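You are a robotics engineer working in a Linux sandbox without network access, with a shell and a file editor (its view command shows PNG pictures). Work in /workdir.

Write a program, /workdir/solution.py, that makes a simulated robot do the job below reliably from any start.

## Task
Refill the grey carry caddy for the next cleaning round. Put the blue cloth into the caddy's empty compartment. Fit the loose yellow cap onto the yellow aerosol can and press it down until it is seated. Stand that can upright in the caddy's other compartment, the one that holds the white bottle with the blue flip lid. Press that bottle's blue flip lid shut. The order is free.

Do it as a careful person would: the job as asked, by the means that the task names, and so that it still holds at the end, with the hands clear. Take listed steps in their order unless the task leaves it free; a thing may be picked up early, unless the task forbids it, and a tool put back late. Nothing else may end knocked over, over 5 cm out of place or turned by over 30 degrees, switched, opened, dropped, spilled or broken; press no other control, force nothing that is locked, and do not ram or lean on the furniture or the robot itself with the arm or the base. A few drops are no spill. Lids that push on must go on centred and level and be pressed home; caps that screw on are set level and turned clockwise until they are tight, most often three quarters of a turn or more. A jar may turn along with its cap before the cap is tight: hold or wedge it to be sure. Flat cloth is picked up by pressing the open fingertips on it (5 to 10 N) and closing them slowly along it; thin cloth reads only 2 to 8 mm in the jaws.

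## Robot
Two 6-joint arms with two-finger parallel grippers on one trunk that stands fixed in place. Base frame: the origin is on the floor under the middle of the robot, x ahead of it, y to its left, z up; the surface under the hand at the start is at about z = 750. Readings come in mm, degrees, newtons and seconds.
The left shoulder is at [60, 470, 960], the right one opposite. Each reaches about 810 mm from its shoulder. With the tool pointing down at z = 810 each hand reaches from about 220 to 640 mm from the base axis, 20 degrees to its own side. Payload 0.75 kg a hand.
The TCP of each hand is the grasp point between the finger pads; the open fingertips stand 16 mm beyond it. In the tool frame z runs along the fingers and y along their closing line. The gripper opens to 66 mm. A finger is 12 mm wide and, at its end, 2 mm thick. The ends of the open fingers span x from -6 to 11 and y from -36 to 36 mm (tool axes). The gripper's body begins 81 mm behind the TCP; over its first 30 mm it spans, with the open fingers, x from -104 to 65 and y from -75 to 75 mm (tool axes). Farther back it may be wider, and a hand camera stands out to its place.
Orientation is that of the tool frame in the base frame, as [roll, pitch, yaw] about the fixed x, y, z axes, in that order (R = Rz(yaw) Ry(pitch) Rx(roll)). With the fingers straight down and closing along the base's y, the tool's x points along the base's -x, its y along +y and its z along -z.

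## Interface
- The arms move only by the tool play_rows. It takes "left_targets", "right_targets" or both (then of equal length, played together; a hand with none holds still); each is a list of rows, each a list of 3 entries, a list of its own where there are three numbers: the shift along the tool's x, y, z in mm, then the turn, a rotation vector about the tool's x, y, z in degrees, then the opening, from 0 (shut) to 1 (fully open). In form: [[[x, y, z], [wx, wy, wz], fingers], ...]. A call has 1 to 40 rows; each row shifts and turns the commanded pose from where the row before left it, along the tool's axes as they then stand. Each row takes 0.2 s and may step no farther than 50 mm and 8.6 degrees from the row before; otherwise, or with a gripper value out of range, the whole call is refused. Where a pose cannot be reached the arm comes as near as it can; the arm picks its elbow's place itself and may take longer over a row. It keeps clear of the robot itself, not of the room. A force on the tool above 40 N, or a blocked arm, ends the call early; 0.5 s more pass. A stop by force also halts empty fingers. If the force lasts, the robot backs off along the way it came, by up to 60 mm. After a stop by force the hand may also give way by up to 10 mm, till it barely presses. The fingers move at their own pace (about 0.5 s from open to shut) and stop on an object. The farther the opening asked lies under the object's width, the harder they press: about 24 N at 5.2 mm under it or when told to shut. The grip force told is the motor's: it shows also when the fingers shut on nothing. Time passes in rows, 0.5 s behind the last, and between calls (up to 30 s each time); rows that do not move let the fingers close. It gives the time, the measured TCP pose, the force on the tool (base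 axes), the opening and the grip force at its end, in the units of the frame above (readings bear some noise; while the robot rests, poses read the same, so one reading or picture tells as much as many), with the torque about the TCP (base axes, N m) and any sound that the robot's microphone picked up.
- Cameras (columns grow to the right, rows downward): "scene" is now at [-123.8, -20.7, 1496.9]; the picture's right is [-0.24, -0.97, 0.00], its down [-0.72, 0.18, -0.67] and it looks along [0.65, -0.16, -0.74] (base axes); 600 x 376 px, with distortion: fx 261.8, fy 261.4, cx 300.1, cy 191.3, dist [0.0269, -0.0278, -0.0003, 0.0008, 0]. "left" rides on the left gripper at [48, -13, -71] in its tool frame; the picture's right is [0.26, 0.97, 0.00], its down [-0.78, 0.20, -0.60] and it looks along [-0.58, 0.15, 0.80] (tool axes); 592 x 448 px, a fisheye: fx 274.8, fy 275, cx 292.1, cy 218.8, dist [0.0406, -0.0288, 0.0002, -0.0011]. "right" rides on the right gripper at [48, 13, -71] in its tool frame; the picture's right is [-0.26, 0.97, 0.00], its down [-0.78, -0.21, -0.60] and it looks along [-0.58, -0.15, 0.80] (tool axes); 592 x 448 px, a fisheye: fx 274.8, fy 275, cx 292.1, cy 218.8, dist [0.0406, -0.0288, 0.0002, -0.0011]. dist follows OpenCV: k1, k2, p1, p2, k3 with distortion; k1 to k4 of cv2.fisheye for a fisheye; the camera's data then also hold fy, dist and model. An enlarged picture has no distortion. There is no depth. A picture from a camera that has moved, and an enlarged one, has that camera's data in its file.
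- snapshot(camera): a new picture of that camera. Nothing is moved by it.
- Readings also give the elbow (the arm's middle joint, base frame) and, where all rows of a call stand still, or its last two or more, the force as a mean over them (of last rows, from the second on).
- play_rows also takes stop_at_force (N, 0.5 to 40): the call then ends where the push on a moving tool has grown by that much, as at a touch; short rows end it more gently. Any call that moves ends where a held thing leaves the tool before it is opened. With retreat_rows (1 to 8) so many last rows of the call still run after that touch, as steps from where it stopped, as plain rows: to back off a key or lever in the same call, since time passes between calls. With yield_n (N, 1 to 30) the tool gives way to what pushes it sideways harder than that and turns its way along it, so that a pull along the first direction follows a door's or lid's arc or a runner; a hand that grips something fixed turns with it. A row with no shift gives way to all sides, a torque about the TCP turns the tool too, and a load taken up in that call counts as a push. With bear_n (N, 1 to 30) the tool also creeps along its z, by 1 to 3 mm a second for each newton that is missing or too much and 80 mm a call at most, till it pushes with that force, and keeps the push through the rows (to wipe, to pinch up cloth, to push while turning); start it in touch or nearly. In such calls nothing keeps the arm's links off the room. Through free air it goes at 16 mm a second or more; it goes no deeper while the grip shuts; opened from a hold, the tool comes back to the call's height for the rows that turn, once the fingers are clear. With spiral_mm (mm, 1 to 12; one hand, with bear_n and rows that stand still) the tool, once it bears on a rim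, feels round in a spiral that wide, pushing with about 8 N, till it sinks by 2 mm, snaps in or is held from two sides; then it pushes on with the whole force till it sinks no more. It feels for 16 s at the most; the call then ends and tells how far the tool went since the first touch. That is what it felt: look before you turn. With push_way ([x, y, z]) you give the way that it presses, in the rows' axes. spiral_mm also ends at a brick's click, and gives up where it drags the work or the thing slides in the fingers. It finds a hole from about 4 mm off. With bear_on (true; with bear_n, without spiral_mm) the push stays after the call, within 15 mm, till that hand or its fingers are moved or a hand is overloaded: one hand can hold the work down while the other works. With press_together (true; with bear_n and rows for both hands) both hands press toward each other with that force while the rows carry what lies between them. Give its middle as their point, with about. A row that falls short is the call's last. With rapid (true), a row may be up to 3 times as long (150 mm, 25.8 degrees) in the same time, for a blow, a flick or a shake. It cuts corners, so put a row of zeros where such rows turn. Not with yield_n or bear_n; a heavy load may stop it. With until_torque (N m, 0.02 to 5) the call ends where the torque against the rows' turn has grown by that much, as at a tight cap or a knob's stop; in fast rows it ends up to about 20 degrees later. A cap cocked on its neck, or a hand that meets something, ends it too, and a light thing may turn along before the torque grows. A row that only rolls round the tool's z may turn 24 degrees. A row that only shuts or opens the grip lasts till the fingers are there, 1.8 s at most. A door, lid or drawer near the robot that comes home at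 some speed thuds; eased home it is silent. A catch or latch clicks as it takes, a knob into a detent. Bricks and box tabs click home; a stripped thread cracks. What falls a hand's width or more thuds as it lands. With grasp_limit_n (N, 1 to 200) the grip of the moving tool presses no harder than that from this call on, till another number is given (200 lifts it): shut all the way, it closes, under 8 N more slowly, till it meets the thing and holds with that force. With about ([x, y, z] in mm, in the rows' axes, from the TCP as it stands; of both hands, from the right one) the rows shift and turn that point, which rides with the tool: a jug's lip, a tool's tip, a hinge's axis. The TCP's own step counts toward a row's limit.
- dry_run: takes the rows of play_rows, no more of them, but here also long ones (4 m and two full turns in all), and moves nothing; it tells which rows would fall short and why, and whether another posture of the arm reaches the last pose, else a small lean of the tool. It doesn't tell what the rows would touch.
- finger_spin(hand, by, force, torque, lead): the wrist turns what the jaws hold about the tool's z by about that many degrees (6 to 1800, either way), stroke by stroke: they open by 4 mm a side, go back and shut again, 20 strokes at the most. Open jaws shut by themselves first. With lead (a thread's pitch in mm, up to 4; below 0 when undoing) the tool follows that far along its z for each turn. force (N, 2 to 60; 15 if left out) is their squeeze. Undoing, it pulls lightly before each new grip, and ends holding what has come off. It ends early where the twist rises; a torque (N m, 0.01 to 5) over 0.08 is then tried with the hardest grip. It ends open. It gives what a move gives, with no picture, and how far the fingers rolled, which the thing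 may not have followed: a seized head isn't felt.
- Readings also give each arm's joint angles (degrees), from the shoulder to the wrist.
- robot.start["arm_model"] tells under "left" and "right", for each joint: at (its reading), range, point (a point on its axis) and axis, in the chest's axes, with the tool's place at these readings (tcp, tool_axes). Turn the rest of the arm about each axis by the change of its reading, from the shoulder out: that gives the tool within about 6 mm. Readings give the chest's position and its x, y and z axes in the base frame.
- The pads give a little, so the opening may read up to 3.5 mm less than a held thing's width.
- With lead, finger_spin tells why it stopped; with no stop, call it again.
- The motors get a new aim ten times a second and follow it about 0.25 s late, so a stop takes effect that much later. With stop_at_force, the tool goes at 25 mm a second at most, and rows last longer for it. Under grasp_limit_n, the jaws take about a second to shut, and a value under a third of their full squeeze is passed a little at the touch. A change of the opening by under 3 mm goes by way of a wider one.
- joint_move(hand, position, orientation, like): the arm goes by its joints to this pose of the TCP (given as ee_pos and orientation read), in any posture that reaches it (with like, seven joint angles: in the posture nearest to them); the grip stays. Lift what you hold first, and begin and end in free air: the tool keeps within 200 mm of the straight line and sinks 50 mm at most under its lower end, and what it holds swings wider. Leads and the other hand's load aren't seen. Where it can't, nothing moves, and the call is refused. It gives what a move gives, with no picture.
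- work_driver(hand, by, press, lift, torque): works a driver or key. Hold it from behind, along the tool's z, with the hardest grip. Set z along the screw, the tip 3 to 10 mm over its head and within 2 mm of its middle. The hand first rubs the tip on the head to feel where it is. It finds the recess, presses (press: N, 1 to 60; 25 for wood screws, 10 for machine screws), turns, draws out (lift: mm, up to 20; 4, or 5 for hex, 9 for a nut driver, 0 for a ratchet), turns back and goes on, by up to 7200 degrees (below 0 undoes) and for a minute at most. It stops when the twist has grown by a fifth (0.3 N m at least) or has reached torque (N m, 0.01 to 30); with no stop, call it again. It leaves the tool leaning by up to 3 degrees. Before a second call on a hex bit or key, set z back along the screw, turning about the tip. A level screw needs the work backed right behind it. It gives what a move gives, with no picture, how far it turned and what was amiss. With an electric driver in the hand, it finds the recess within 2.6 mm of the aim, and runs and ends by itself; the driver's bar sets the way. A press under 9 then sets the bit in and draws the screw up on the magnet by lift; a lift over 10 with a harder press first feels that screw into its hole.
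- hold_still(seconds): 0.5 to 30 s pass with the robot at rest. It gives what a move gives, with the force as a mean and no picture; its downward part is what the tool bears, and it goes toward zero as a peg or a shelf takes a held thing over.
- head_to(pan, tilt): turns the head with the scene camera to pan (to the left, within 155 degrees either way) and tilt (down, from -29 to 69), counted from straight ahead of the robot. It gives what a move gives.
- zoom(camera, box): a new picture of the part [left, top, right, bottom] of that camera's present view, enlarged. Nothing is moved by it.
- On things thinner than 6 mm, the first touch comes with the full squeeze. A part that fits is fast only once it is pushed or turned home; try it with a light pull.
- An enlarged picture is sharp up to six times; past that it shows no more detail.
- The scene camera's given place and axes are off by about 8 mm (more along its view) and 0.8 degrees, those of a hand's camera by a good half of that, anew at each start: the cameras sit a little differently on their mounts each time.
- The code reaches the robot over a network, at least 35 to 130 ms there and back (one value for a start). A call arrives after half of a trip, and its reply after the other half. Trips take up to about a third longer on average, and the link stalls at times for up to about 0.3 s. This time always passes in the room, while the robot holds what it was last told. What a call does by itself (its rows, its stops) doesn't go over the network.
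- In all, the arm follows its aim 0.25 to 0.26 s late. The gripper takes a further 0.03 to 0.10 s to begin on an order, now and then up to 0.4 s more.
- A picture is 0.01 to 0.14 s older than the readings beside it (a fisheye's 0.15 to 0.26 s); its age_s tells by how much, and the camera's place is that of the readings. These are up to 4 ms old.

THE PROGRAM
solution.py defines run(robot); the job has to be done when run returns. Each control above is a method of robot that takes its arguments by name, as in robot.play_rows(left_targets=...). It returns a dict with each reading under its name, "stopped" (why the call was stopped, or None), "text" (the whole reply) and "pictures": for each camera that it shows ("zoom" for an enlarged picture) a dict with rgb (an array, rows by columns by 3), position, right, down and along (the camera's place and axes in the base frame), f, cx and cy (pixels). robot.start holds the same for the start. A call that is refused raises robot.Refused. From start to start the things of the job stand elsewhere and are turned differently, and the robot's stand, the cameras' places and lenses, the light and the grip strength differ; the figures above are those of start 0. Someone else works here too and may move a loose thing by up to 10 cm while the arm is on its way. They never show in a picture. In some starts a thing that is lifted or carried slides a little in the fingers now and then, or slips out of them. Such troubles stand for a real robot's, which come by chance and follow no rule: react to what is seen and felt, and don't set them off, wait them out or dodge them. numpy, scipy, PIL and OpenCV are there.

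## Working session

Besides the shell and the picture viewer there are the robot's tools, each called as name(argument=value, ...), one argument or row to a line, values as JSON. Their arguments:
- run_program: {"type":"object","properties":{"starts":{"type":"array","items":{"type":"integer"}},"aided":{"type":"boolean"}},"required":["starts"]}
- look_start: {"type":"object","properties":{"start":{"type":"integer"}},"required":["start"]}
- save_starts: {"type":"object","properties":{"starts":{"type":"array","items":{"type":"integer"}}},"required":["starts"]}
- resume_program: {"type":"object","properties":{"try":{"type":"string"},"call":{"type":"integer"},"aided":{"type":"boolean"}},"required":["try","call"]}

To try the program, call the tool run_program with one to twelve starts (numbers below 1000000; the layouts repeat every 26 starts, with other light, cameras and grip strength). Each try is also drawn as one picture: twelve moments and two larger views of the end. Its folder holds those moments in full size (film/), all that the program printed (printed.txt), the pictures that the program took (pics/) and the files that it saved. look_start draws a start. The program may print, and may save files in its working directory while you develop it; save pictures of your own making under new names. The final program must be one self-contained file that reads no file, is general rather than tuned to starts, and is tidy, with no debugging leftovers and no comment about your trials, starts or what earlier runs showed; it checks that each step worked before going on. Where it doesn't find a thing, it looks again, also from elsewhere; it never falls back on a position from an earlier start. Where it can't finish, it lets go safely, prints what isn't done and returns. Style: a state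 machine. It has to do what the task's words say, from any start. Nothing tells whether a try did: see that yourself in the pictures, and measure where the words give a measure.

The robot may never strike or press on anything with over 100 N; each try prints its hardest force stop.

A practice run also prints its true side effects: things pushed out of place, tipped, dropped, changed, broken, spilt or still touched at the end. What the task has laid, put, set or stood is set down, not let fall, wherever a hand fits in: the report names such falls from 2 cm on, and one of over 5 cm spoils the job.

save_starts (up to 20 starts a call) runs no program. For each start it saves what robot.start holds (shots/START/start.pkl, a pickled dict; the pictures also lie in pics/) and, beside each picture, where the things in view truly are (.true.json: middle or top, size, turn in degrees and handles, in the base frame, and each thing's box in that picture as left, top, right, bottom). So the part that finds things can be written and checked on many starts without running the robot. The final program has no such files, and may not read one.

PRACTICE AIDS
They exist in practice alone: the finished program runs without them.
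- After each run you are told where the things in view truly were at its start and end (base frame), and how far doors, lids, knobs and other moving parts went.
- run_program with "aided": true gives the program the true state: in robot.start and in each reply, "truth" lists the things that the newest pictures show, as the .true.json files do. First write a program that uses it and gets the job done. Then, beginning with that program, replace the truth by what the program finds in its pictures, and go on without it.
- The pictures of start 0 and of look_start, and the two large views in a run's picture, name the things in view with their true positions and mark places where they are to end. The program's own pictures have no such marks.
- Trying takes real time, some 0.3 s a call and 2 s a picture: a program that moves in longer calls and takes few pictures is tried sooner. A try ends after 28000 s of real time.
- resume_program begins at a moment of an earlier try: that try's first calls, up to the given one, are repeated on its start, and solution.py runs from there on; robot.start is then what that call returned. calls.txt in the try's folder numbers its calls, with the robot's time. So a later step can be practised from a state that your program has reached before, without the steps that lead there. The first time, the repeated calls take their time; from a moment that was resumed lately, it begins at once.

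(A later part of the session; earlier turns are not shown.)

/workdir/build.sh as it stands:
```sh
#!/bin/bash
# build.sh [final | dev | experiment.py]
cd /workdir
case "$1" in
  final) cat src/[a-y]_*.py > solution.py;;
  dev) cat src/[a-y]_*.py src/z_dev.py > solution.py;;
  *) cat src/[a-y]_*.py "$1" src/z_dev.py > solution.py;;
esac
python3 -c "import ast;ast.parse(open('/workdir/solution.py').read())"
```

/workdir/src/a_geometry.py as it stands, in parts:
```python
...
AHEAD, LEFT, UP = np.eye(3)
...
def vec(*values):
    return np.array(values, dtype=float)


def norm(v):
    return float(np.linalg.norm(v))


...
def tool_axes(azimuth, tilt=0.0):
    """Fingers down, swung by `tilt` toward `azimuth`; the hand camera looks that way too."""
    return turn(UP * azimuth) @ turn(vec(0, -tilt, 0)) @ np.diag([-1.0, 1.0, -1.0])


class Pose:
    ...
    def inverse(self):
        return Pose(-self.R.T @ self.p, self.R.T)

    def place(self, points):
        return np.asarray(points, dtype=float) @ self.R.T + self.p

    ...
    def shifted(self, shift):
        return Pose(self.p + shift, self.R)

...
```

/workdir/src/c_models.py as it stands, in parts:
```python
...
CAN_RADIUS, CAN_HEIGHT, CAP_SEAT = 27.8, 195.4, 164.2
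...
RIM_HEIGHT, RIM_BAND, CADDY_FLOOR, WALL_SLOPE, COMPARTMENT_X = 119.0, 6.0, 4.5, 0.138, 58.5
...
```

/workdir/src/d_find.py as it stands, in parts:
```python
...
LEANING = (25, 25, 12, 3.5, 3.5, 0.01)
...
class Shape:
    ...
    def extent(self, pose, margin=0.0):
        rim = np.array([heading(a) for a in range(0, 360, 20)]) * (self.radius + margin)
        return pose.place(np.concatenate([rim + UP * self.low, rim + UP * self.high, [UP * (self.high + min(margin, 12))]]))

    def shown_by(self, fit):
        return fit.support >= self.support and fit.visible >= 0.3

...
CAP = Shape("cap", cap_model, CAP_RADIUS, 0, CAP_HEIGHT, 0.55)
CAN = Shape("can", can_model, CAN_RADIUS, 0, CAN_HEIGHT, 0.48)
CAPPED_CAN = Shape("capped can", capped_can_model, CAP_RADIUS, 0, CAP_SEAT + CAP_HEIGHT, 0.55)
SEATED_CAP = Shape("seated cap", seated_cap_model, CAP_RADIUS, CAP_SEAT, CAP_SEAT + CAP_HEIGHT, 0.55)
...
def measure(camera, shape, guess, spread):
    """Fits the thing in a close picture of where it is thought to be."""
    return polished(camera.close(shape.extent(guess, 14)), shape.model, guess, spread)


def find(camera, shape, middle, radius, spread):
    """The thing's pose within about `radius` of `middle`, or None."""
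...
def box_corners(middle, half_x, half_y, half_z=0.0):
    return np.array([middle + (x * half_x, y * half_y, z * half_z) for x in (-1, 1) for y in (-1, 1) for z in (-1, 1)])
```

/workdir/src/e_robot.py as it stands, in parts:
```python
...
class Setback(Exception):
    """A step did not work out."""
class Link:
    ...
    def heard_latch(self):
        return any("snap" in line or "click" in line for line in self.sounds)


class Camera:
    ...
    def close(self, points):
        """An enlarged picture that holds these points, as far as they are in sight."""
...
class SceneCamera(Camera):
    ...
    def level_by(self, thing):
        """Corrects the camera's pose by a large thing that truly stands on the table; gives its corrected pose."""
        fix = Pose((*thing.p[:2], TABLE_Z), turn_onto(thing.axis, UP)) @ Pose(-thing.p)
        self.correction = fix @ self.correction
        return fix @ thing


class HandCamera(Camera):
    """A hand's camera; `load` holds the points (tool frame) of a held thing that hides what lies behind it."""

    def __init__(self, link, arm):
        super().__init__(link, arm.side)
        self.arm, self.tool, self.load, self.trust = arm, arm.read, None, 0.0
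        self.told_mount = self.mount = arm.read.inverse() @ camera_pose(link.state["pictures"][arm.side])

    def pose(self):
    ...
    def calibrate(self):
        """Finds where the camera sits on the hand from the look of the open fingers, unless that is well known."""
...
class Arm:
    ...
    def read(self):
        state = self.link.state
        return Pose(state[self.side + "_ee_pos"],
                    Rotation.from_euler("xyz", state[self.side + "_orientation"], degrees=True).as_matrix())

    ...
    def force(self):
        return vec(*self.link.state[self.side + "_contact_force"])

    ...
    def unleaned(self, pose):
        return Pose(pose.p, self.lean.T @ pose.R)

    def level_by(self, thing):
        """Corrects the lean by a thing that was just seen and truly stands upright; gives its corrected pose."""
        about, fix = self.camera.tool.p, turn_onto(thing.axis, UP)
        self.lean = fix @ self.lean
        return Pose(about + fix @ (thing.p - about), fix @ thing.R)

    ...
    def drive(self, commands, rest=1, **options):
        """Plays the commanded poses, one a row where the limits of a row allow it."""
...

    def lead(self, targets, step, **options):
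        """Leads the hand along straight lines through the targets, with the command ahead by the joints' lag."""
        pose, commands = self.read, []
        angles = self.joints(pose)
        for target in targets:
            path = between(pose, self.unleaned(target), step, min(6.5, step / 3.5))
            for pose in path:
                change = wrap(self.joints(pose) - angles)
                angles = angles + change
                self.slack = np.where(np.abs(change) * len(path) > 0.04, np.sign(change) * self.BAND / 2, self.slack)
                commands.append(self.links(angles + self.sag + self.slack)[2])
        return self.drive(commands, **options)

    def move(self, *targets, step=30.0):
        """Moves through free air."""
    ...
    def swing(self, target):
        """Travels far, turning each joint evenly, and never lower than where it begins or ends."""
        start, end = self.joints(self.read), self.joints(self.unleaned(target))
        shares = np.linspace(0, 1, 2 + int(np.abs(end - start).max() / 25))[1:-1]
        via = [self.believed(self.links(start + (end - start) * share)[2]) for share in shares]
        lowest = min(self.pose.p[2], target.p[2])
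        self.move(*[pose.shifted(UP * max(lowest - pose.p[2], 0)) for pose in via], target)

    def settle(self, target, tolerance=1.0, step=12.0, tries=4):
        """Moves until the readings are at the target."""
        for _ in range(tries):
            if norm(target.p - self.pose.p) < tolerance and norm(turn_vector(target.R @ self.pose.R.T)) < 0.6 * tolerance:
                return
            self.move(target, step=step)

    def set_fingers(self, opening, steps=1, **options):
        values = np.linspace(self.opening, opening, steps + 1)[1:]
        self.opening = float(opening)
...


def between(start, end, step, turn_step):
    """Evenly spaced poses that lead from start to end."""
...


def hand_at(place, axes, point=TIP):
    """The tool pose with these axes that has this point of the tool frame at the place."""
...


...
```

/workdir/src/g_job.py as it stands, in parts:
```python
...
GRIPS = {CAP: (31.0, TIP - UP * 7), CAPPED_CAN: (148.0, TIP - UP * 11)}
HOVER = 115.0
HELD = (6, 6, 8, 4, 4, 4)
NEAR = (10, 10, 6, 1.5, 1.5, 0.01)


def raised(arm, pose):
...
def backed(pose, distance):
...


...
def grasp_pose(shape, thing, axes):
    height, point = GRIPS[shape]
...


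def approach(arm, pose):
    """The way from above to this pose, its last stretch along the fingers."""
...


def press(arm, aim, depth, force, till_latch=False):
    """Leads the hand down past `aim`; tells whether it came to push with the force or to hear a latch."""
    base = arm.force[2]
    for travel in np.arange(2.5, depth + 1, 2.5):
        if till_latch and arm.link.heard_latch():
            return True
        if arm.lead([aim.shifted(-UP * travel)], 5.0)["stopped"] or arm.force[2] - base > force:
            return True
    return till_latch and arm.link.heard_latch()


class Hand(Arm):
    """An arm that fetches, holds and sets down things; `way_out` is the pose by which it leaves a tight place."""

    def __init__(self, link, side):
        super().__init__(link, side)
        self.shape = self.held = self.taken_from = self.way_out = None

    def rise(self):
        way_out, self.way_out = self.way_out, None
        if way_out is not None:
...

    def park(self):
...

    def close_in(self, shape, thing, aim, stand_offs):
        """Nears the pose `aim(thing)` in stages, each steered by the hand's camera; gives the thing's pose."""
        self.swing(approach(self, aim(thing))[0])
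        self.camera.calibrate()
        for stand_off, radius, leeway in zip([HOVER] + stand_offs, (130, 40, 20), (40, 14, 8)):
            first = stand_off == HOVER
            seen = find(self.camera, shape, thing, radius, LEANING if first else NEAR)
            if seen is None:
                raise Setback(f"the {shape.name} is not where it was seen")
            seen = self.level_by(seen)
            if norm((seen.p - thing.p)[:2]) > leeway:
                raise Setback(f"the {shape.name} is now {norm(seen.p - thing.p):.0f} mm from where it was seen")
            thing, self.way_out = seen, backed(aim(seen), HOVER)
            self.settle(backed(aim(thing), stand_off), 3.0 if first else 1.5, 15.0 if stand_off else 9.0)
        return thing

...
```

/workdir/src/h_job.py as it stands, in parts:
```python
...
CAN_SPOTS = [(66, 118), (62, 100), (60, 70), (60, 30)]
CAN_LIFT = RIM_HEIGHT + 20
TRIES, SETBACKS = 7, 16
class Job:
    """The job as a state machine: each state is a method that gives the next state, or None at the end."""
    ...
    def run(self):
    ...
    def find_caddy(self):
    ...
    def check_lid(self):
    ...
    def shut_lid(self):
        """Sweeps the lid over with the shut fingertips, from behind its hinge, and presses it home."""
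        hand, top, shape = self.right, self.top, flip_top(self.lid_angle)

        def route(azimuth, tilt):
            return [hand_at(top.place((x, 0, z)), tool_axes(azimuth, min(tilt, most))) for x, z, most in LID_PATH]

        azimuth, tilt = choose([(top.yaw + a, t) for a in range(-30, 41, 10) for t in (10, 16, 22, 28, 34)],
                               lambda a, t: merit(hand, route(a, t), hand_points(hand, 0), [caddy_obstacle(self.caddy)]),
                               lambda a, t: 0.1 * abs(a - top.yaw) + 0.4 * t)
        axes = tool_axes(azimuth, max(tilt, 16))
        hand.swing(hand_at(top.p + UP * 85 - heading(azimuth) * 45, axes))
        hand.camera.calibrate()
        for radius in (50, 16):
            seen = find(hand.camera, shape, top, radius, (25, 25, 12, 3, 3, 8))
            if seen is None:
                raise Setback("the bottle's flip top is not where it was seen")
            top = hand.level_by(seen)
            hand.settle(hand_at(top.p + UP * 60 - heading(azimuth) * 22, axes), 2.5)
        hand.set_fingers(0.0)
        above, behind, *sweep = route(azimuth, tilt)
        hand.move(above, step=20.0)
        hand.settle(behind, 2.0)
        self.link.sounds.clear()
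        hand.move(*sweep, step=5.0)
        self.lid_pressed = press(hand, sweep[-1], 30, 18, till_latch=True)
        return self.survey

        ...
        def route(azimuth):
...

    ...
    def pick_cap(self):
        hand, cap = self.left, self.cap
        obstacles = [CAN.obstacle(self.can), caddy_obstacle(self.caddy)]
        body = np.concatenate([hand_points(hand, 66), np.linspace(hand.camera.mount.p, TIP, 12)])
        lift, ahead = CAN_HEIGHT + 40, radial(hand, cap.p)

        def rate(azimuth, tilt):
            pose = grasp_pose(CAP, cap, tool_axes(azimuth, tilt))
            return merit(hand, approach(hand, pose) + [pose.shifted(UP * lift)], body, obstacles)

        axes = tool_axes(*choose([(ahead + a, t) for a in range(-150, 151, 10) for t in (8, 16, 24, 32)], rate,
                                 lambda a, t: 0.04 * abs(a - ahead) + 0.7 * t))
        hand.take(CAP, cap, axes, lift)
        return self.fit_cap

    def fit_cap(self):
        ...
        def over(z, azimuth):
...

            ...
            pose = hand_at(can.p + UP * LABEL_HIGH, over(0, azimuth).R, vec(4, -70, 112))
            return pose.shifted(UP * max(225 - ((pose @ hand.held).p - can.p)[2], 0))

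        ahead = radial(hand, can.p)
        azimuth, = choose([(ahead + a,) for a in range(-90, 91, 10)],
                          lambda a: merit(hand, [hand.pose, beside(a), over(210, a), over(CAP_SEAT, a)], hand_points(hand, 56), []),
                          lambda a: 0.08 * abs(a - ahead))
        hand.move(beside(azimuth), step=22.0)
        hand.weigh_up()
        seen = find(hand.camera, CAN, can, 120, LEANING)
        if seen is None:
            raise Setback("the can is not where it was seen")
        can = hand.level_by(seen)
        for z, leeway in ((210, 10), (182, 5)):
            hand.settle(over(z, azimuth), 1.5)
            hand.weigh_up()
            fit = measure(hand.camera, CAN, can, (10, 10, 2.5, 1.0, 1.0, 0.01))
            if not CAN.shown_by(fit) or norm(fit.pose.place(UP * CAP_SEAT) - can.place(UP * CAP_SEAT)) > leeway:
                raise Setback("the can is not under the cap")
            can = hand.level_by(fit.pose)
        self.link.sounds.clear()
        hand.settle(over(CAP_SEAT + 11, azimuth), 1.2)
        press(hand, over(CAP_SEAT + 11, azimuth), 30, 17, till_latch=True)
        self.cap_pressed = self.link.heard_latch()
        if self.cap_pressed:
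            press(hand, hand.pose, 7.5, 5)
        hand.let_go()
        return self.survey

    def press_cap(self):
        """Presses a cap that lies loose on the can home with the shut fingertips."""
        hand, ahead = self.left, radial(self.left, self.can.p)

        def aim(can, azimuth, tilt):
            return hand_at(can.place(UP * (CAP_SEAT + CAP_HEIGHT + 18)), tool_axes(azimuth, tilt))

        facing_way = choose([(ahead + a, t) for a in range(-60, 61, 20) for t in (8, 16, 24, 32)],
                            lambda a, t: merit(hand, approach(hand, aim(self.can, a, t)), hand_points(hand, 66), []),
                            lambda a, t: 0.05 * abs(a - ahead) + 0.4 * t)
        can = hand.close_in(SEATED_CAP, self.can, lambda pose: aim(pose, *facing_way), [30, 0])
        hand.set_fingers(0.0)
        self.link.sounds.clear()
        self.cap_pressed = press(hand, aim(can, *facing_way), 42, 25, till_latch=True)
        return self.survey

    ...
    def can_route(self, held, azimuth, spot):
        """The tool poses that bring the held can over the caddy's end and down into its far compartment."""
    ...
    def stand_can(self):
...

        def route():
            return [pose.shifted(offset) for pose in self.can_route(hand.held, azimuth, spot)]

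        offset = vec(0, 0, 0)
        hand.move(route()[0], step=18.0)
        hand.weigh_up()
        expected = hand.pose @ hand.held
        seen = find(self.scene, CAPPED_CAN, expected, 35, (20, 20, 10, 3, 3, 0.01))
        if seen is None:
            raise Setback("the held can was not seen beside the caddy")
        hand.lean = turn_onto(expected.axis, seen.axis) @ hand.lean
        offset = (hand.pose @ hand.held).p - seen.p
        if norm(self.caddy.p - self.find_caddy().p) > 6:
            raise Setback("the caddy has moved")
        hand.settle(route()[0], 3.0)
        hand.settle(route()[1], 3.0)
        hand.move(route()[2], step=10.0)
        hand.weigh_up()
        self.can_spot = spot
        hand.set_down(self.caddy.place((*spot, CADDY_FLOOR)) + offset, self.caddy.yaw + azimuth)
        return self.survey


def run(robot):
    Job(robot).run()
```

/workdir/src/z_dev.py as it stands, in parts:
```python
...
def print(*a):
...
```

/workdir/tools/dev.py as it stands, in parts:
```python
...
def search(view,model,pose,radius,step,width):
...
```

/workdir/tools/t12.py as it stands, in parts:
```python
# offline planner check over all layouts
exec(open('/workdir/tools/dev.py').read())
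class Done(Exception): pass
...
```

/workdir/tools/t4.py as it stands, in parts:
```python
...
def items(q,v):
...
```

View /workdir/view/a.png

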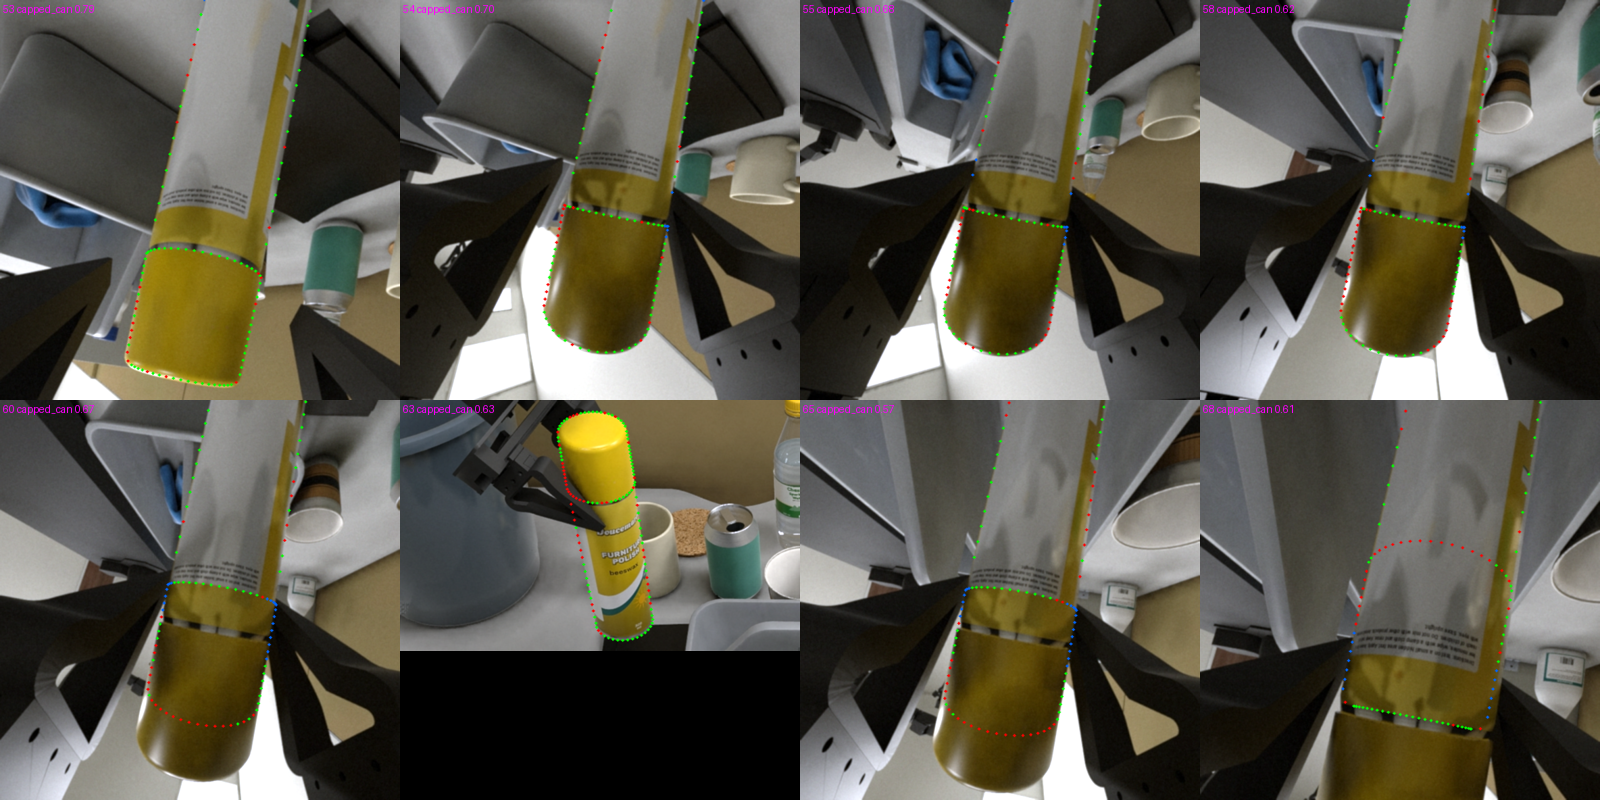

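```bash
cd /workdir && cat > tools/ed.py <<'EOF'
def sub(f,a,b,n=1):
    f='/workdir/src/'+f; s=open(f).read(); assert s.count(a)>=1,(f,a); open(f,'w').write(s.replace(a,b) if n==0 else s.replace(a,b,n))
def cut(f,a,b,new):
    """replace from marker a up to (not including) marker b"""
    f='/workdir/src/'+f; s=open(f).read(); i=s.index(a); j=s.index(b,i+1) if b else len(s); open(f,'w').write(s[:i]+new+s[j:])
EOF
python3 - <<'EOF'
import sys; sys.path.insert(0,'/workdir/tools')
from ed import *
sub('e_robot.py','''    def lead(self, targets, step, **options):
        """Leads the hand along straight lines through the targets, with the command ahead by the joints' lag."""
        pose, commands = self.read, []
''','''    def lead(self, targets, step, start=None):
        """Leads the hand along straight lines through the targets, with the command ahead by the joints' lag."""
        pose, commands = self.read if start is None else self.unleaned(start), []
''')
sub('e_robot.py','return self.drive(commands, **options)','return self.drive(commands)')
cut('g_job.py','def press(','class Hand','''class''')
sub('g_job.py','classclass Hand','class Hand')
cut('g_job.py','    def close_in(',None,'''    def sink(self, aim, depth):
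        """Leads the hand down past `aim` in short strides; after each, gives the push and whether the hand is held up."""
        base, heights = self.force[2], [self.pose.p[2]]
        for travel in np.arange(STRIDE, depth + 1, STRIDE):
            if self.lead([aim.shifted(-UP * travel)], 5.0, aim.shifted(UP * (STRIDE - travel)))["stopped"]:
                raise Setback(f"the {self.side} arm was stopped on its way down")
            heights.append(self.pose.p[2])
            lag = heights[-1] - aim.p[2] + travel
            yield self.force[2] - base, len(heights) > 4 and heights[-5] - heights[-1] < STRIDE and lag > 2 * STRIDE

    def press(self, aim, depth, force):
        """Presses down past `aim`; tells whether a latch was heard or the hand came to a stand with that force."""
        return any(self.link.heard_latch() or (stalled and push > force) or push > force + 10
                   for push, stalled in self.sink(aim, depth))

    def close_in(self, shape, thing, aim, stand_off):
        """Nears the pose `aim(thing)` in stages, each steered by the hand's camera; gives the thing's pose."""
        self.swing(approach(self, aim(thing))[0])
        self.camera.calibrate()
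        for distance, radius, leeway, spread in ((HOVER, 130, 40, LEANING), (stand_off, 40, 16, NEAR), (0, 20, 9, UPRIGHT)):
            seen = find(self.camera, shape, thing, radius, spread)
            if seen is None:
                raise Setback(f"the {shape.name} is not where it was seen")
            seen = self.level_by(seen)
            shift = norm((aim(seen).p - aim(thing).p)[:2])
            if shift > leeway:
                raise Setback(f"the {shape.name} is now {shift:.0f} mm from where it was seen")
            thing, self.way_out = seen, backed(aim(seen), HOVER)
            self.settle(backed(aim(thing), distance), 3.0 if distance == HOVER else 1.5, 15.0 if distance else 9.0)
        return thing

    def take(self, shape, thing, axes, lift):
        """Grips a standing thing and lifts it."""
        def aim(pose):
            return grasp_pose(shape, pose, axes)

        thing = self.close_in(shape, thing, aim, 42 if shape is CAP else 66)
        fit = measure(self.camera, shape, thing, UPRIGHT)
        if fit.support < 0.45 or norm(aim(fit.pose).p - aim(thing).p) > 7:
            raise Setback(f"the {shape.name} is not between the fingers")
        self.settle(aim(fit.pose), 2.5)
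        self.set_fingers(0.8, 2)
        self.set_fingers(0.0)
        if not self.grips():
            raise Setback(f"the fingers missed the {shape.name}")
        self.held, self.way_out = self.pose.inverse() @ fit.pose, None
        self.way_back = [self.pose.shifted(UP * lift), self.pose]
        self.move(self.way_back[0], step=16.0)

    def grips(self):
        return abs(self.gap - 2 * CAN_RADIUS) < 4 and self.opening == 0

    def weigh_up(self, shape):
        """Measures anew, with the hand's camera, how the held thing sits in the fingers."""
        guess, self.camera.load = self.pose @ self.held, None
        if not self.grips():
            raise Setback(f"the {shape.name} has left the fingers")
        for slide in (0, 8, 16):
            fit = measure(self.camera, shape, guess.shifted(-UP * slide), HELD)
            if shape.shown_by(fit):
                self.held = self.camera.tool.inverse() @ fit.pose
                self.camera.load = shape.extent(self.held, 1.0)
                return
        raise Setback(f"the {shape.name} has shifted in the fingers")

    def let_go(self):
        self.lead([self.pose], 10.0)
        self.set_fingers(0.75)
        self.set_fingers(1.0, 3)
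        self.held = self.way_back = self.camera.load = None
        self.way_out = backed(self.pose, 70.0)

    def set_down(self, pose, margin):
        """Lowers the held thing until it stands, within `margin` of this pose of the hand, and lets go."""
        above = pose.shifted(UP * margin)
        self.move(above, step=8.0)
        if not any(stalled or push > 20 for push, stalled in self.sink(above, 2 * margin + 15)):
            raise Setback("nothing was felt under the held thing")
        self.let_go()

    def put_back(self):
        """Frees the hand: what it still holds goes back to where it was taken from."""
        if self.way_back is not None and self.grips():
            high, low = self.way_back
            self.move(self.pose.shifted(UP * max(high.p[2] + 10 - self.pose.p[2], 0)), high, step=15.0)
            self.set_down(low, 25)
        elif self.side == "left":
            self.set_fingers(1.0)
        self.held = self.way_back = self.camera.load = None
''')
sub('g_job.py','self.shape = self.held = self.taken_from = self.way_out = None','self.held = self.way_back = self.way_out = None')
sub('g_job.py','''    """An arm that fetches, holds and sets down things; `way_out` is the pose by which it leaves a tight place."""''','''    """An arm that handles things: `held` is the pose of what it holds (tool frame), `way_back` leads to where it
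    took that from, and `way_out` is the pose by which it leaves a tight place."""''')
sub('g_job.py','HOVER = 115.0\n','HOVER, STRIDE = 115.0, 2.5\n')
sub('g_job.py','NEAR = (10, 10, 6, 1.5, 1.5, 0.01)\n','NEAR = (10, 10, 6, 1.5, 1.5, 0.01)\nUPRIGHT = (8, 8, 4, 0.25, 0.25, 0.01)\n')
sub('h_job.py','press(hand, sweep[-1], 30, 18, till_latch=True)','hand.press(sweep[-1], 35, 14)')
sub('h_job.py','hand.weigh_up()\n        seen = find(hand.camera, CAN','hand.weigh_up(CAP)\n        seen = find(hand.camera, CAN')
sub('h_job.py','''            hand.weigh_up()
            fit = measure''','''            hand.weigh_up(CAP)
            fit = measure''')
sub('h_job.py','''        hand.take(CAP, cap, axes, lift)
''','''        hand.take(CAP, cap, axes, lift)
        hand.weigh_up(CAP)
''')
sub('h_job.py','''        press(hand, over(CAP_SEAT + 11, azimuth), 30, 17, till_latch=True)
        self.cap_pressed = self.link.heard_latch()
        if self.cap_pressed:
            press(hand, hand.pose, 7.5, 5)
''','''        hand.press(over(CAP_SEAT + 11, azimuth), 35, 17)
        self.cap_pressed = self.link.heard_latch()
''')
sub('h_job.py','[30, 0])','30)')
sub('h_job.py','press(hand, aim(can, *facing_way), 42, 25, till_latch=True)','hand.press(aim(can, *facing_way), 50, 22)')
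cut('h_job.py','        def route():\n            return [pose.shifted(offset)','def run(robot)','''        def route():
            return self.can_route(hand.held, azimuth, spot)

        hand.move(route()[0], step=18.0)
        self.sight_can(CAPPED_CAN, 40, (20, 20, 12, 4, 4, 0.01))
        hand.settle(route()[0], 4.0)
        if norm(self.caddy.p - self.find_caddy().p) > 6:
            raise Setback("the caddy has moved")
        hand.settle(route()[1], 4.0)
        self.sight_can(SEATED_CAP, 20, (20, 20, 2, 0.1, 0.1, 0.01))
        hand.move(route()[2], step=10.0)
        self.can_spot = spot
        hand.set_down(route()[3], 14)
        return self.survey

    def sight_can(self, shape, radius, spread):
        """Corrects the pose of the held can by the head's camera, which sees it together with the caddy."""
        hand = self.left
        seen = find(self.scene, shape, hand.pose @ hand.held, radius, spread)
        if seen is None or not hand.grips():
            raise Setback("the can was not seen in the fingers")
        hand.held = hand.pose.inverse() @ seen


''')
sub('h_job.py','CAN_LIFT = RIM_HEIGHT + 20','CAN_LIFT = RIM_HEIGHT + 22')
EOF
./build.sh dev
```

```text
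(no output)
```

run_program(
  starts=[1,3,5,8,10,12,15,18],
  aided=true,
)

```text
start 1: the program ran to its end; ended at 203 s after 165 calls; force stops 0; side effects: none; picture: runs/015_start1/film.png
truly, at the start (base frame, mm): cleaning cloth middle [320.0, -502.0, 753.0], its own corners [[182.0, -382.0, 753.0], [199.0, -638.0, 753.0], [457.0, -622.0, 754.0], [440.0, -365.0, 755.0]], 100% lying open; caddy top [331.0, -140.0, 755.0], turned -90.0 degrees; furniture polish can middle [338.0, 102.0, 847.0], turned 39.0 degrees; caddy top [448.0, -140.0, 755.0], turned -90.0 degrees; cream cleaner flip lid middle [482.0, -251.0, 977.0], turned to 120.0 degrees (shut 0.0, open 150.0); cream cleaner middle [448.0, -250.0, 857.0], turned -90.0 degrees; carry caddy middle [390.0, -140.0, 856.0], turned -90.0 degrees
truly, at the end (base frame, mm): cleaning cloth middle [321.0, -147.0, 783.0], its own corners [[337.0, -204.0, 757.0], [349.0, -209.0, 776.0], [353.0, -162.0, 760.0], [284.0, -147.0, 762.0]], 18% lying open; caddy top [331.0, -140.0, 754.0], turned -90.0 degrees; furniture polish can middle [455.0, -24.0, 852.0], turned 28.0 degrees; caddy top [448.0, -140.0, 754.0], turned -90.0 degrees; cream cleaner flip lid middle [448.0, -251.0, 964.0], turned to -0.0 degrees (shut 0.0, open 150.0); cream cleaner middle [448.0, -251.0, 857.0], turned -91.0 degrees
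truly, parts that move: cream cleaner flip lid turns from 0 (shut) to 150 (open) degrees: 120 at the start, -0 to 120 on the way, -0 at the end; spray bottle trigger turns from 0 (shut) to 20 (open) degrees: -0 at the start, -0 to -0 on the way, -0 at the end

start 3: the program ran to its end; ended at 196 s after 153 calls; force stops 0; side effects: none; picture: runs/015_start3/film.png
truly, at the start (base frame, mm): cleaning cloth middle [370.0, -502.0, 753.0], its own corners [[232.0, -382.0, 753.0], [249.0, -638.0, 753.0], [507.0, -622.0, 754.0], [490.0, -365.0, 755.0]], 100% lying open; caddy top [381.0, -140.0, 755.0], turned -90.0 degrees; furniture polish can middle [226.0, 166.0, 847.0], turned 71.0 degrees; cream cleaner flip lid middle [532.0, -251.0, 977.0], turned to 120.0 degrees (shut 0.0, open 150.0); cream cleaner middle [498.0, -250.0, 857.0], turned -90.0 degrees; carry caddy middle [440.0, -140.0, 856.0], turned -90.0 degrees
truly, at the end (base frame, mm): cleaning cloth middle [370.0, -149.0, 788.0], its own corners [[364.0, -232.0, 757.0], [392.0, -203.0, 757.0], [383.0, -184.0, 757.0], [332.0, -141.0, 758.0]], 19% lying open; caddy top [377.0, -141.0, 755.0], turned -89.0 degrees; furniture polish can middle [505.0, -23.0, 852.0], turned 87.0 degrees; cream cleaner flip lid middle [496.0, -249.0, 964.0], turned to -0.0 degrees (shut 0.0, open 150.0)
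truly, parts that move: cream cleaner flip lid turns from 0 (shut) to 150 (open) degrees: 120 at the start, -0 to 120 on the way, -0 at the end; spray bottle trigger turns from 0 (shut) to 20 (open) degrees: -0 at the start, -0 to -0 on the way, -0 at the end

start 5: the program ran to its end; ended at 212 s after 155 calls; force stops 0; side effects: none; picture: runs/015_start5/film.png
truly, at the start (base frame, mm): cleaning cloth middle [320.0, -452.0, 753.0], its own corners [[182.0, -332.0, 753.0], [199.0, -588.0, 753.0], [457.0, -572.0, 754.0], [440.0, -315.0, 755.0]], 100% lying open; caddy top [331.0, -90.0, 755.0], turned -90.0 degrees; furniture polish can middle [265.0, 304.0, 847.0], turned 174.0 degrees; cream cleaner flip lid middle [482.0, -201.0, 977.0], turned to 120.0 degrees (shut 0.0, open 150.0); carry caddy middle [390.0, -90.0, 856.0], turned -90.0 degrees; cream cleaner middle [448.0, -200.0, 857.0], turned -90.0 degrees; lid middle [370.0, 270.0, 776.0], turned -90.0 degrees
truly, at the end (base frame, mm): cleaning cloth middle [336.0, -76.0, 785.0], its own corners [[297.0, -102.0, 757.0], [370.0, -146.0, 758.0], [350.0, -13.0, 758.0], [281.0, -44.0, 760.0]], 21% lying open; caddy top [332.0, -90.0, 755.0], turned -90.0 degrees; furniture polish can middle [459.0, 27.0, 852.0], turned 169.0 degrees; caddy top [449.0, -90.0, 755.0], turned -90.0 degrees; cream cleaner flip lid middle [448.0, -201.0, 965.0], turned to -0.0 degrees (shut 0.0, open 150.0)
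truly, parts that move: cream cleaner flip lid turns from 0 (shut) to 150 (open) degrees: 120 at the start, -0 to 120 on the way, -0 at the end; spray bottle trigger turns from 0 (shut) to 20 (open) degrees: -0 at the start, -0 to -0 on the way, -0 at the end

start 8: the program ran to its end; ended at 243 s after 185 calls; force stops 0; side effects: none; picture: runs/015_start8/film.png
truly, at the start (base frame, mm): cleaning cloth middle [370.0, -452.0, 753.0], its own corners [[232.0, -332.0, 753.0], [249.0, -588.0, 753.0], [507.0, -572.0, 754.0], [490.0, -315.0, 755.0]], 100% lying open; caddy top [381.0, -90.0, 755.0], turned -90.0 degrees; furniture polish can middle [260.0, 201.0, 847.0], turned -56.0 degrees; cream cleaner flip lid middle [532.0, -201.0, 977.0], turned to 120.0 degrees (shut 0.0, open 150.0); cream cleaner middle [498.0, -200.0, 857.0], turned -90.0 degrees; carry caddy middle [440.0, -90.0, 856.0], turned -90.0 degrees; lid middle [420.0, 270.0, 776.0], turned -90.0 degrees
truly, at the end (base frame, mm): cleaning cloth middle [368.0, -112.0, 788.0], its own corners [[343.0, -108.0, 757.0], [389.0, -111.0, 757.0], [414.0, -129.0, 758.0], [330.0, -121.0, 757.0]], 20% lying open; furniture polish can middle [501.0, 24.0, 853.0], turned -45.0 degrees; cream cleaner flip lid middle [493.0, -201.0, 964.0], turned to -0.0 degrees (shut 0.0, open 150.0)
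truly, parts that move: cream cleaner flip lid turns from 0 (shut) to 150 (open) degrees: 120 at the start, -0 to 120 on the way, -0 at the end; spray bottle trigger turns from 0 (shut) to 20 (open) degrees: -0 at the start, -0 to -0 on the way, -0 at the end

start 10: the program ran to its end; ended at 211 s after 159 calls; force stops 0; side effects: none; picture: runs/015_start10/film.png
truly, at the start (base frame, mm): cleaning cloth middle [370.0, -502.0, 753.0], its own corners [[233.0, -382.0, 753.0], [250.0, -638.0, 753.0], [507.0, -622.0, 754.0], [490.0, -365.0, 755.0]], 100% lying open; caddy top [381.0, -140.0, 755.0], turned -90.0 degrees; furniture polish can middle [338.0, 115.0, 847.0], turned 180.0 degrees; cream cleaner flip lid middle [532.0, -251.0, 977.0], turned to 120.0 degrees (shut 0.0, open 150.0); cream cleaner middle [498.0, -250.0, 857.0], turned -90.0 degrees; carry caddy middle [440.0, -140.0, 856.0], turned -90.0 degrees
truly, at the end (base frame, mm): cleaning cloth middle [386.0, -134.0, 784.0], its own corners [[348.0, -171.0, 757.0], [431.0, -204.0, 758.0], [421.0, -27.0, 759.0], [346.0, -99.0, 757.0]], 23% lying open; caddy top [381.0, -140.0, 755.0], turned -90.0 degrees; furniture polish can middle [511.0, -20.0, 852.0], turned -145.0 degrees; caddy top [498.0, -140.0, 755.0], turned -90.0 degrees; cream cleaner flip lid middle [498.0, -251.0, 965.0], turned to -0.0 degrees (shut 0.0, open 150.0)
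truly, parts that move: cream cleaner flip lid turns from 0 (shut) to 150 (open) degrees: 120 at the start, -0 to 120 on the way, -0 at the end; spray bottle trigger turns from 0 (shut) to 20 (open) degrees: -0 at the start, -0 to -0 on the way, -0 at the end

start 12: the program ran to its end; ended at 217 s after 158 calls; force stops 0; side effects: none; picture: runs/015_start12/film.png
truly, at the start (base frame, mm): cleaning cloth middle [320.0, -502.0, 753.0], its own corners [[182.0, -382.0, 753.0], [199.0, -638.0, 753.0], [457.0, -622.0, 754.0], [440.0, -365.0, 755.0]], 100% lying open; caddy top [331.0, -140.0, 755.0], turned -90.0 degrees; furniture polish can middle [281.0, 232.0, 847.0], turned -38.0 degrees; cream cleaner flip lid middle [482.0, -251.0, 977.0], turned to 120.0 degrees (shut 0.0, open 150.0); cream cleaner middle [448.0, -250.0, 857.0], turned -90.0 degrees; carry caddy middle [390.0, -140.0, 856.0], turned -90.0 degrees; lid middle [370.0, 220.0, 776.0], turned -90.0 degrees; spare bin bag middle [508.0, 75.0, 761.0]
truly, at the end (base frame, mm): cleaning cloth middle [328.0, -137.0, 783.0], its own corners [[314.0, -142.0, 757.0], [382.0, -159.0, 757.0], [371.0, -184.0, 810.0], [326.0, -78.0, 757.0]], 23% lying open; caddy top [332.0, -140.0, 754.0], turned -90.0 degrees; furniture polish can middle [462.0, -27.0, 852.0], turned -28.0 degrees; caddy top [449.0, -140.0, 754.0], turned -90.0 degrees; cream cleaner flip lid middle [448.0, -251.0, 964.0], turned to -0.0 degrees (shut 0.0, open 150.0); cream cleaner middle [448.0, -251.0, 857.0], turned -91.0 degrees
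truly, parts that move: cream cleaner flip lid turns from 0 (shut) to 150 (open) degrees: 120 at the start, -0 to 120 on the way, -0 at the end; spray bottle trigger turns from 0 (shut) to 20 (open) degrees: -0 at the start, -0 to -0 on the way, -0 at the end

start 15: the program ran to its end; ended at 225 s after 168 calls; force stops 0; side effects: none; picture: runs/015_start15/film.png
truly, at the start (base frame, mm): cleaning cloth middle [370.0, -402.0, 753.0], its own corners [[233.0, -282.0, 753.0], [250.0, -538.0, 753.0], [507.0, -522.0, 754.0], [490.0, -265.0, 755.0]], 100% lying open; caddy top [381.0, -40.0, 755.0], turned -90.0 degrees; furniture polish can middle [227.0, 172.0, 847.0], turned 98.0 degrees; cream cleaner flip lid middle [532.0, -151.0, 977.0], turned to 120.0 degrees (shut 0.0, open 150.0); carry caddy middle [440.0, -40.0, 856.0], turned -90.0 degrees; cream cleaner middle [498.0, -150.0, 857.0], turned -90.0 degrees
truly, at the end (base frame, mm): cleaning cloth middle [382.0, -109.0, 784.0], its own corners [[344.0, -152.0, 757.0], [407.0, -150.0, 758.0], [421.0, -74.0, 757.0], [331.0, -86.0, 760.0]], 20% lying open; furniture polish can middle [506.0, 78.0, 853.0], turned 99.0 degrees; cream cleaner flip lid middle [498.0, -151.0, 965.0], turned to -0.0 degrees (shut 0.0, open 150.0)
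truly, parts that move: cream cleaner flip lid turns from 0 (shut) to 150 (open) degrees: 120 at the start, -0 to 136.9 on the way, -0 at the end; spray bottle trigger turns from 0 (shut) to 20 (open) degrees: -0 at the start, -0 to -0 on the way, -0 at the end

start 18: the program ran to its end; ended at 187 s after 148 calls; force stops 0; side effects: none; picture: runs/015_start18/film.png
truly, at the start (base frame, mm): cleaning cloth middle [320.0, -402.0, 753.0], its own corners [[183.0, -282.0, 753.0], [200.0, -538.0, 753.0], [457.0, -522.0, 754.0], [440.0, -265.0, 755.0]], 100% lying open; caddy top [331.0, -40.0, 755.0], turned -90.0 degrees; furniture polish can middle [334.0, 236.0, 847.0], turned 19.0 degrees; cream cleaner flip lid middle [482.0, -151.0, 977.0], turned to 120.0 degrees (shut 0.0, open 150.0); cream cleaner middle [448.0, -150.0, 857.0], turned -90.0 degrees; carry caddy middle [390.0, -40.0, 856.0], turned -90.0 degrees; lid middle [370.0, 320.0, 776.0], turned -90.0 degrees
truly, at the end (base frame, mm): cleaning cloth middle [331.0, -87.0, 781.0], its own corners [[295.0, -175.0, 757.0], [342.0, -158.0, 757.0], [381.0, -42.0, 758.0], [302.0, -58.0, 758.0]], 24% lying open; furniture polish can middle [463.0, 76.0, 852.0], turned -5.0 degrees; caddy top [449.0, -40.0, 755.0], turned -90.0 degrees; cream cleaner flip lid middle [448.0, -151.0, 965.0], turned to -0.0 degrees (shut 0.0, open 150.0)
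truly, parts that move: cream cleaner flip lid turns from 0 (shut) to 150 (open) degrees: 120 at the start, -0 to 120 on the way, -0 at the end; spray bottle trigger turns from 0 (shut) to 20 (open) degrees: -0 at the start, -0 to -0 on the way, -0 at the end
```

```bash
cd /workdir && mkdir -p bak && cp -r src bak/src_015 && cat > tools/brief.py <<'EOF'
import sys,glob,re
for d in sorted(glob.glob('/workdir/runs/%s*'%sys.argv[1])):
    L=open(d+'/log.txt').read().split('\n'); st=''; out=[]; mx=0; sups={}
    for i,l in enumerate(L):
        if l.startswith('=='): st=l.split()[1]
        m=re.search(r'F \[(.*?)\]',l)
        if m: mx=max(mx,sum(float(v)**2 for v in m[1].split())**.5)
        if '!!' in l: out.append('%s:%s F%s'%(st,l.split('!! ')[1][2:-2][:150],m[1]))
        if l.startswith(('Setback','Not done','Traceback')): out.append(l)
        if 'TRUE carry' in l or 'TRUE cream' in l:
            if st not in('','survey'): out.append(st+':'+' '.join(l.split()[1:]))
        m=re.search(r'fit\d+ (close|calib) (\w+) .* sup ([\d.]+)',l)
        if m and not st.startswith(('check','survey')): sups[st[:9]+'/'+m[2]]=min(sups.get(st[:9]+'/'+m[2],1),float(m[3]))
    print(d.split('/')[-1],'maxF %.0f'%mx,'|',' | '.join(out))
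    print('     low:',{k:v for k,v in sups.items() if v<0.66})
EOF
python3 tools/brief.py 015; sed -n '/== check_lid/,/== check_cloth/p' runs/015_start15/log.txt | head -48 | cut -c1-190
```

```text
015_start1 maxF 27 | shut_lid:carry caddy [ 390. -140. 856.] | shut_lid:cream cleaner [ 431. -251. 858.] | shut_lid:heard: click F4 2 8 | fit_cap:heard: snap F 5 -5 14
     low: {'pick_can/capped_can': 0.63}
015_start10 maxF 26 | shut_lid:cream cleaner [ 498. -250. 857.] | shut_lid:carry caddy [ 440. -140. 856.] | shut_lid:cream cleaner [ 481. -251. 858.] | shut_lid:heard: click F2 1 9 | pick_cloth:cream cleaner [ 498. -250. 857.] | fit_cap:heard: snap F 8 -9 17
     low: {'fit_cap/can': 0.6, 'pick_can/capped_can': 0.52}
015_start12 maxF 22 | shut_lid:cream cleaner [ 431. -251. 858.] | shut_lid:heard: click F4 1 8 | fit_cap:heard: snap F 0  3 20
     low: {'pick_can/capped_can': 0.58}
015_start15 maxF 27 | shut_lid:cream cleaner [ 495. -151. 857.] | shut_lid:cream cleaner [ 481. -151. 858.] | shut_lid:heard: click F 4  1 10 | pick_cloth:cream cleaner [ 498. -151. 857.] | fit_cap:heard: snap F 2 -4 17
     low: {'pick_cap/fingers': 0.6, 'pick_can/capped_can': 0.58}
015_start18 maxF 22 | shut_lid:heard: click F-12 -11  -5 | fit_cap:heard: snap F 5 -4 19
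     low: {}
015_start3 maxF 28 | shut_lid:cream cleaner [ 498. -250. 857.] | shut_lid:carry caddy [ 440. -140. 856.] | shut_lid:cream cleaner [ 510. -251. 858.] | shut_lid:cream cleaner [ 504. -250. 858.] | shut_lid:heard: click F-2  0 12 | stow_cloth:carry caddy [ 436. -140. 856.] | fit_cap:heard: snap F 2 -3 15
     low: {'pick_can/capped_can': 0.65}
015_start5 maxF 27 | shut_lid:cream cleaner [ 431. -201. 858.] | shut_lid:heard: click F2 1 5 | fit_cap:heard: snap F 4 -2 16 | stand_can:cream cleaner [ 448. -201. 857.]
     low: {'pick_can/capped_can': 0.55}
015_start8 maxF 27 | shut_lid:cream cleaner [ 498. -200. 857.] | shut_lid:cream cleaner [ 480. -201. 858.] | shut_lid:cream cleaner [ 477. -201. 858.] | shut_lid:carry caddy [436. -90. 856.] | shut_lid:heard: click F-14 -12  -7 | fit_cap:heard: snap F 3 -4 17
     low: {'pick_cap/fingers': 0.44, 'pick_can/capped_can': 0.6}
== check_lid 10s
      fit2 wide flip_top [ 498.4 -139.3  958.5] tilt [ 0.  -0.  -0.1] sup 0.59 vis 1.00 moved [0. 0. 0.]
      fit3 wide flip_top [ 508.5 -141.8  959. ] tilt [  0.   -0.1 -13.2] sup 0.60 vis 1.00 moved [0. 0. 0.]
      fit4 wide flip_top [ 509.  -141.9  958.7] tilt [-0.  -0.1 -0.5] sup 0.87 vis 1.00 moved [0. 0. 0.]
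   -> shut_lid {'caddy': array([449.1, -30.9, 750. ]), 'top': array([ 509. , -141.9,  958.5]), 'can': None, 'cap': None} 120
== shut_lid 10s
   chose [29.1 34. ] merit 52.1
   #8 16s r17 [455.4, -157.1, 1057.6] [ 180   34 -150] F [-11 -10  -5] g 65.9  
      fit5 calib fingers [0.2 0.4 2.9] tilt [ 0.1  0.  -0. ] sup 0.86 vis 0.98 moved [0.2 0.4 0.9]
      fit6 wide flip_top [ 505.  -160.8  953.7] tilt [-2.5 -1.2  5.4] sup 0.87 vis 1.00 moved [0. 0. 0.]
      fit7 close flip_top [ 504.4 -160.7  954.3] tilt [-4.1 -1.8  4.3] sup 0.89 vis 1.00 moved [-0.7  0.1  0.6]
   #13 19s r5 [474.0, -163.4, 1028.8] [-175   34 -148] F [2 2 7] g 65.9  
   #14 20s r2 [476.1, -166.5, 1025.5] [-175   34 -148] F [-4 -2  1] g 65.9  
      fit8 wide flip_top [ 501.1 -153.9  952.7] tilt [-0.4 -0.5  4.2] sup 0.93 vis 1.00 moved [0. 0. 0.]
      fit9 close flip_top [ 501.1 -153.7  953.1] tilt [-0.5 -0.5  4. ] sup 0.92 vis 1.00 moved [0.  0.2 0.4]
   #17 21s r2 [475.0, -167.2, 1024.7] [-174   34 -148] F [ 9  8 -2] g 65.9  
   #18 22s r2 [475.7, -164.7, 1030.3] [-174   34 -148] F [ 5  4 -3] g 65.9  
   #19 23s r2 [475.3, -165.1, 1027.2] [-174   34 -147] F [13 14  4] g 65.9  
   #20 25s r1 [475.0, -165.4, 1026.7] [-174   34 -147] F [ 9 10  1] g 0.0  
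   #21 26s r6 [559.3, -150.7, 1028.0] [-174   34 -148] F [-18 -12  -8] g 0.0  
   #22 28s r4 [561.0, -150.3, 996.6] [-174   34 -148] F [3 3 8] g 0.0  
         TRUE cream cleaner [ 495. -151.  857.]
   #23 29s r2 [561.0, -151.3, 991.5] [-174   34 -147] F [16 12  4] g 0.0  
   #24 30s r2 [559.2, -150.2, 991.1] [-174   34 -147] F [-2 -3 -8] g 0.0  
   #25 31s r2 [559.4, -150.0, 994.4] [-174   34 -148] F [10  7  0] g 0.0  
         TRUE cream cleaner [ 481. -151.  858.]
   #26 37s r27 [491.4, -154.0, 988.8] [-175   17 -149] F [-15 -12  -5] g 0.0  
   #27 38s r2 [491.3, -154.0, 988.7] [-175   17 -149] F [1 0 9] g 0.0  
   #28 39s r2 [492.5, -153.7, 988.0] [-175   17 -149] F [ 7  4 12] g 0.0  
   #29 40s r2 [491.8, -154.2, 981.1] [-175   16 -149] F [ 4  1 10] g 0.0  !! ['heard: click']
== survey 40s
         TRUE cream cleaner [ 501. -151.  857.]
   #30 41s r5 [491.1, -153.4, 1040.6] [-175   16 -149] F [-15 -13  -9] g 0.0  
         TRUE cream cleaner [ 495. -150.  857.]
   #31 42s r1 [491.0, -153.7, 1042.4] [-175   16 -149] F [-12 -12  -8] g 65.9  
   #32 46s r18 [247.6, -501.7, 1154.9] [-176    3  180] F [9 1 8] g 65.9  
      fit10 close caddy [448.5 -30.9 750. ] tilt [ 0.  -0.  -0.1] sup 0.82 vis 1.00 moved [-0.7 -0.   0. ]
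== check_lid 46s
      fit11 wide flip_top [ 506.8 -141.6  960.5] tilt [-0.  -0.2 -0.1] sup 0.91 vis 1.00 moved [0. 0. 0.]
      fit12 wide flip_top [ 519.1 -144.6  959.7] tilt [-0.  -0.  -0.1] sup 0.37 vis 1.00 moved [0. 0. 0.]
      fit13 wide flip_top [ 519.6 -144.7  959.3] tilt [-0.  -0.  -0.1] sup 0.37 vis 1.00 moved [0. 0. 0.]
   -> None {'caddy': array([448.5, -30.9, 750. ]), 'top': array([ 505.2, -141.2,  961.6]), 'can': None, 'cap': None} 0
== check_cloth 46s
== check_lid 106s
      fit16 wide flip_top [ 507.6 -141.8  959.8] tilt [-0.  -0.2 -0.1] sup 0.96 vis 1.00 moved [0. 0. 0.]
      fit17 wide flip_top [ 519.9 -144.8  959. ] tilt [-0.  -0.  -0.1] sup 0.34 vis 1.00 moved [0. 0. 0.]
      fit18 wide flip_top [ 519.8 -144.8  959.1] tilt [-0.  -0.  -0.1] sup 0.35 vis 1.00 moved [0. 0. 0.]
   -> None {'caddy': array([448.6, -30.9, 750. ]), 'top': array([ 505.7, -141.3,  961.1]), 'can': None, 'cap': None} 0
```

```bash
cd /workdir && cat > exp6.py <<'EOF'

def run(robot):
    J = Job(robot)
    for h in (J.right, J.left): h.park()
    J.caddy = J.find_caddy(); J.check_lid()
    hand = J.right
    J.left.swing(hand_at(J.top.p + vec(0, 200, 75), tool_axes(-90, 60)))
    def shot():
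        J.left.camera.close(box_corners(J.top.p - UP * 20, 75, 10, 75))
        for t in J.link.state['truth']['things'] if isinstance(J.link.state['truth'], dict) else J.link.state['truth']:
            if 'cream' in t['name']: print('   T', {k: v for k, v in t.items() if k not in ('box', 'size')})
    mv, ld = hand.move, hand.lead
    def move(*targets, step=30.0):
        if step != 5.0: return mv(*targets, step=step)
        shot()
        for a, b in zip([hand.pose] + list(targets), targets):
            for p in between(a, b, 12, 30):
                mv(p, step=step); print('tip', hand.tip); shot()
    hand.move = move
    J.shut_lid(); shot(); hand.rise(); shot()
EOF
./build.sh exp6.py
```

```text
(no output)
```

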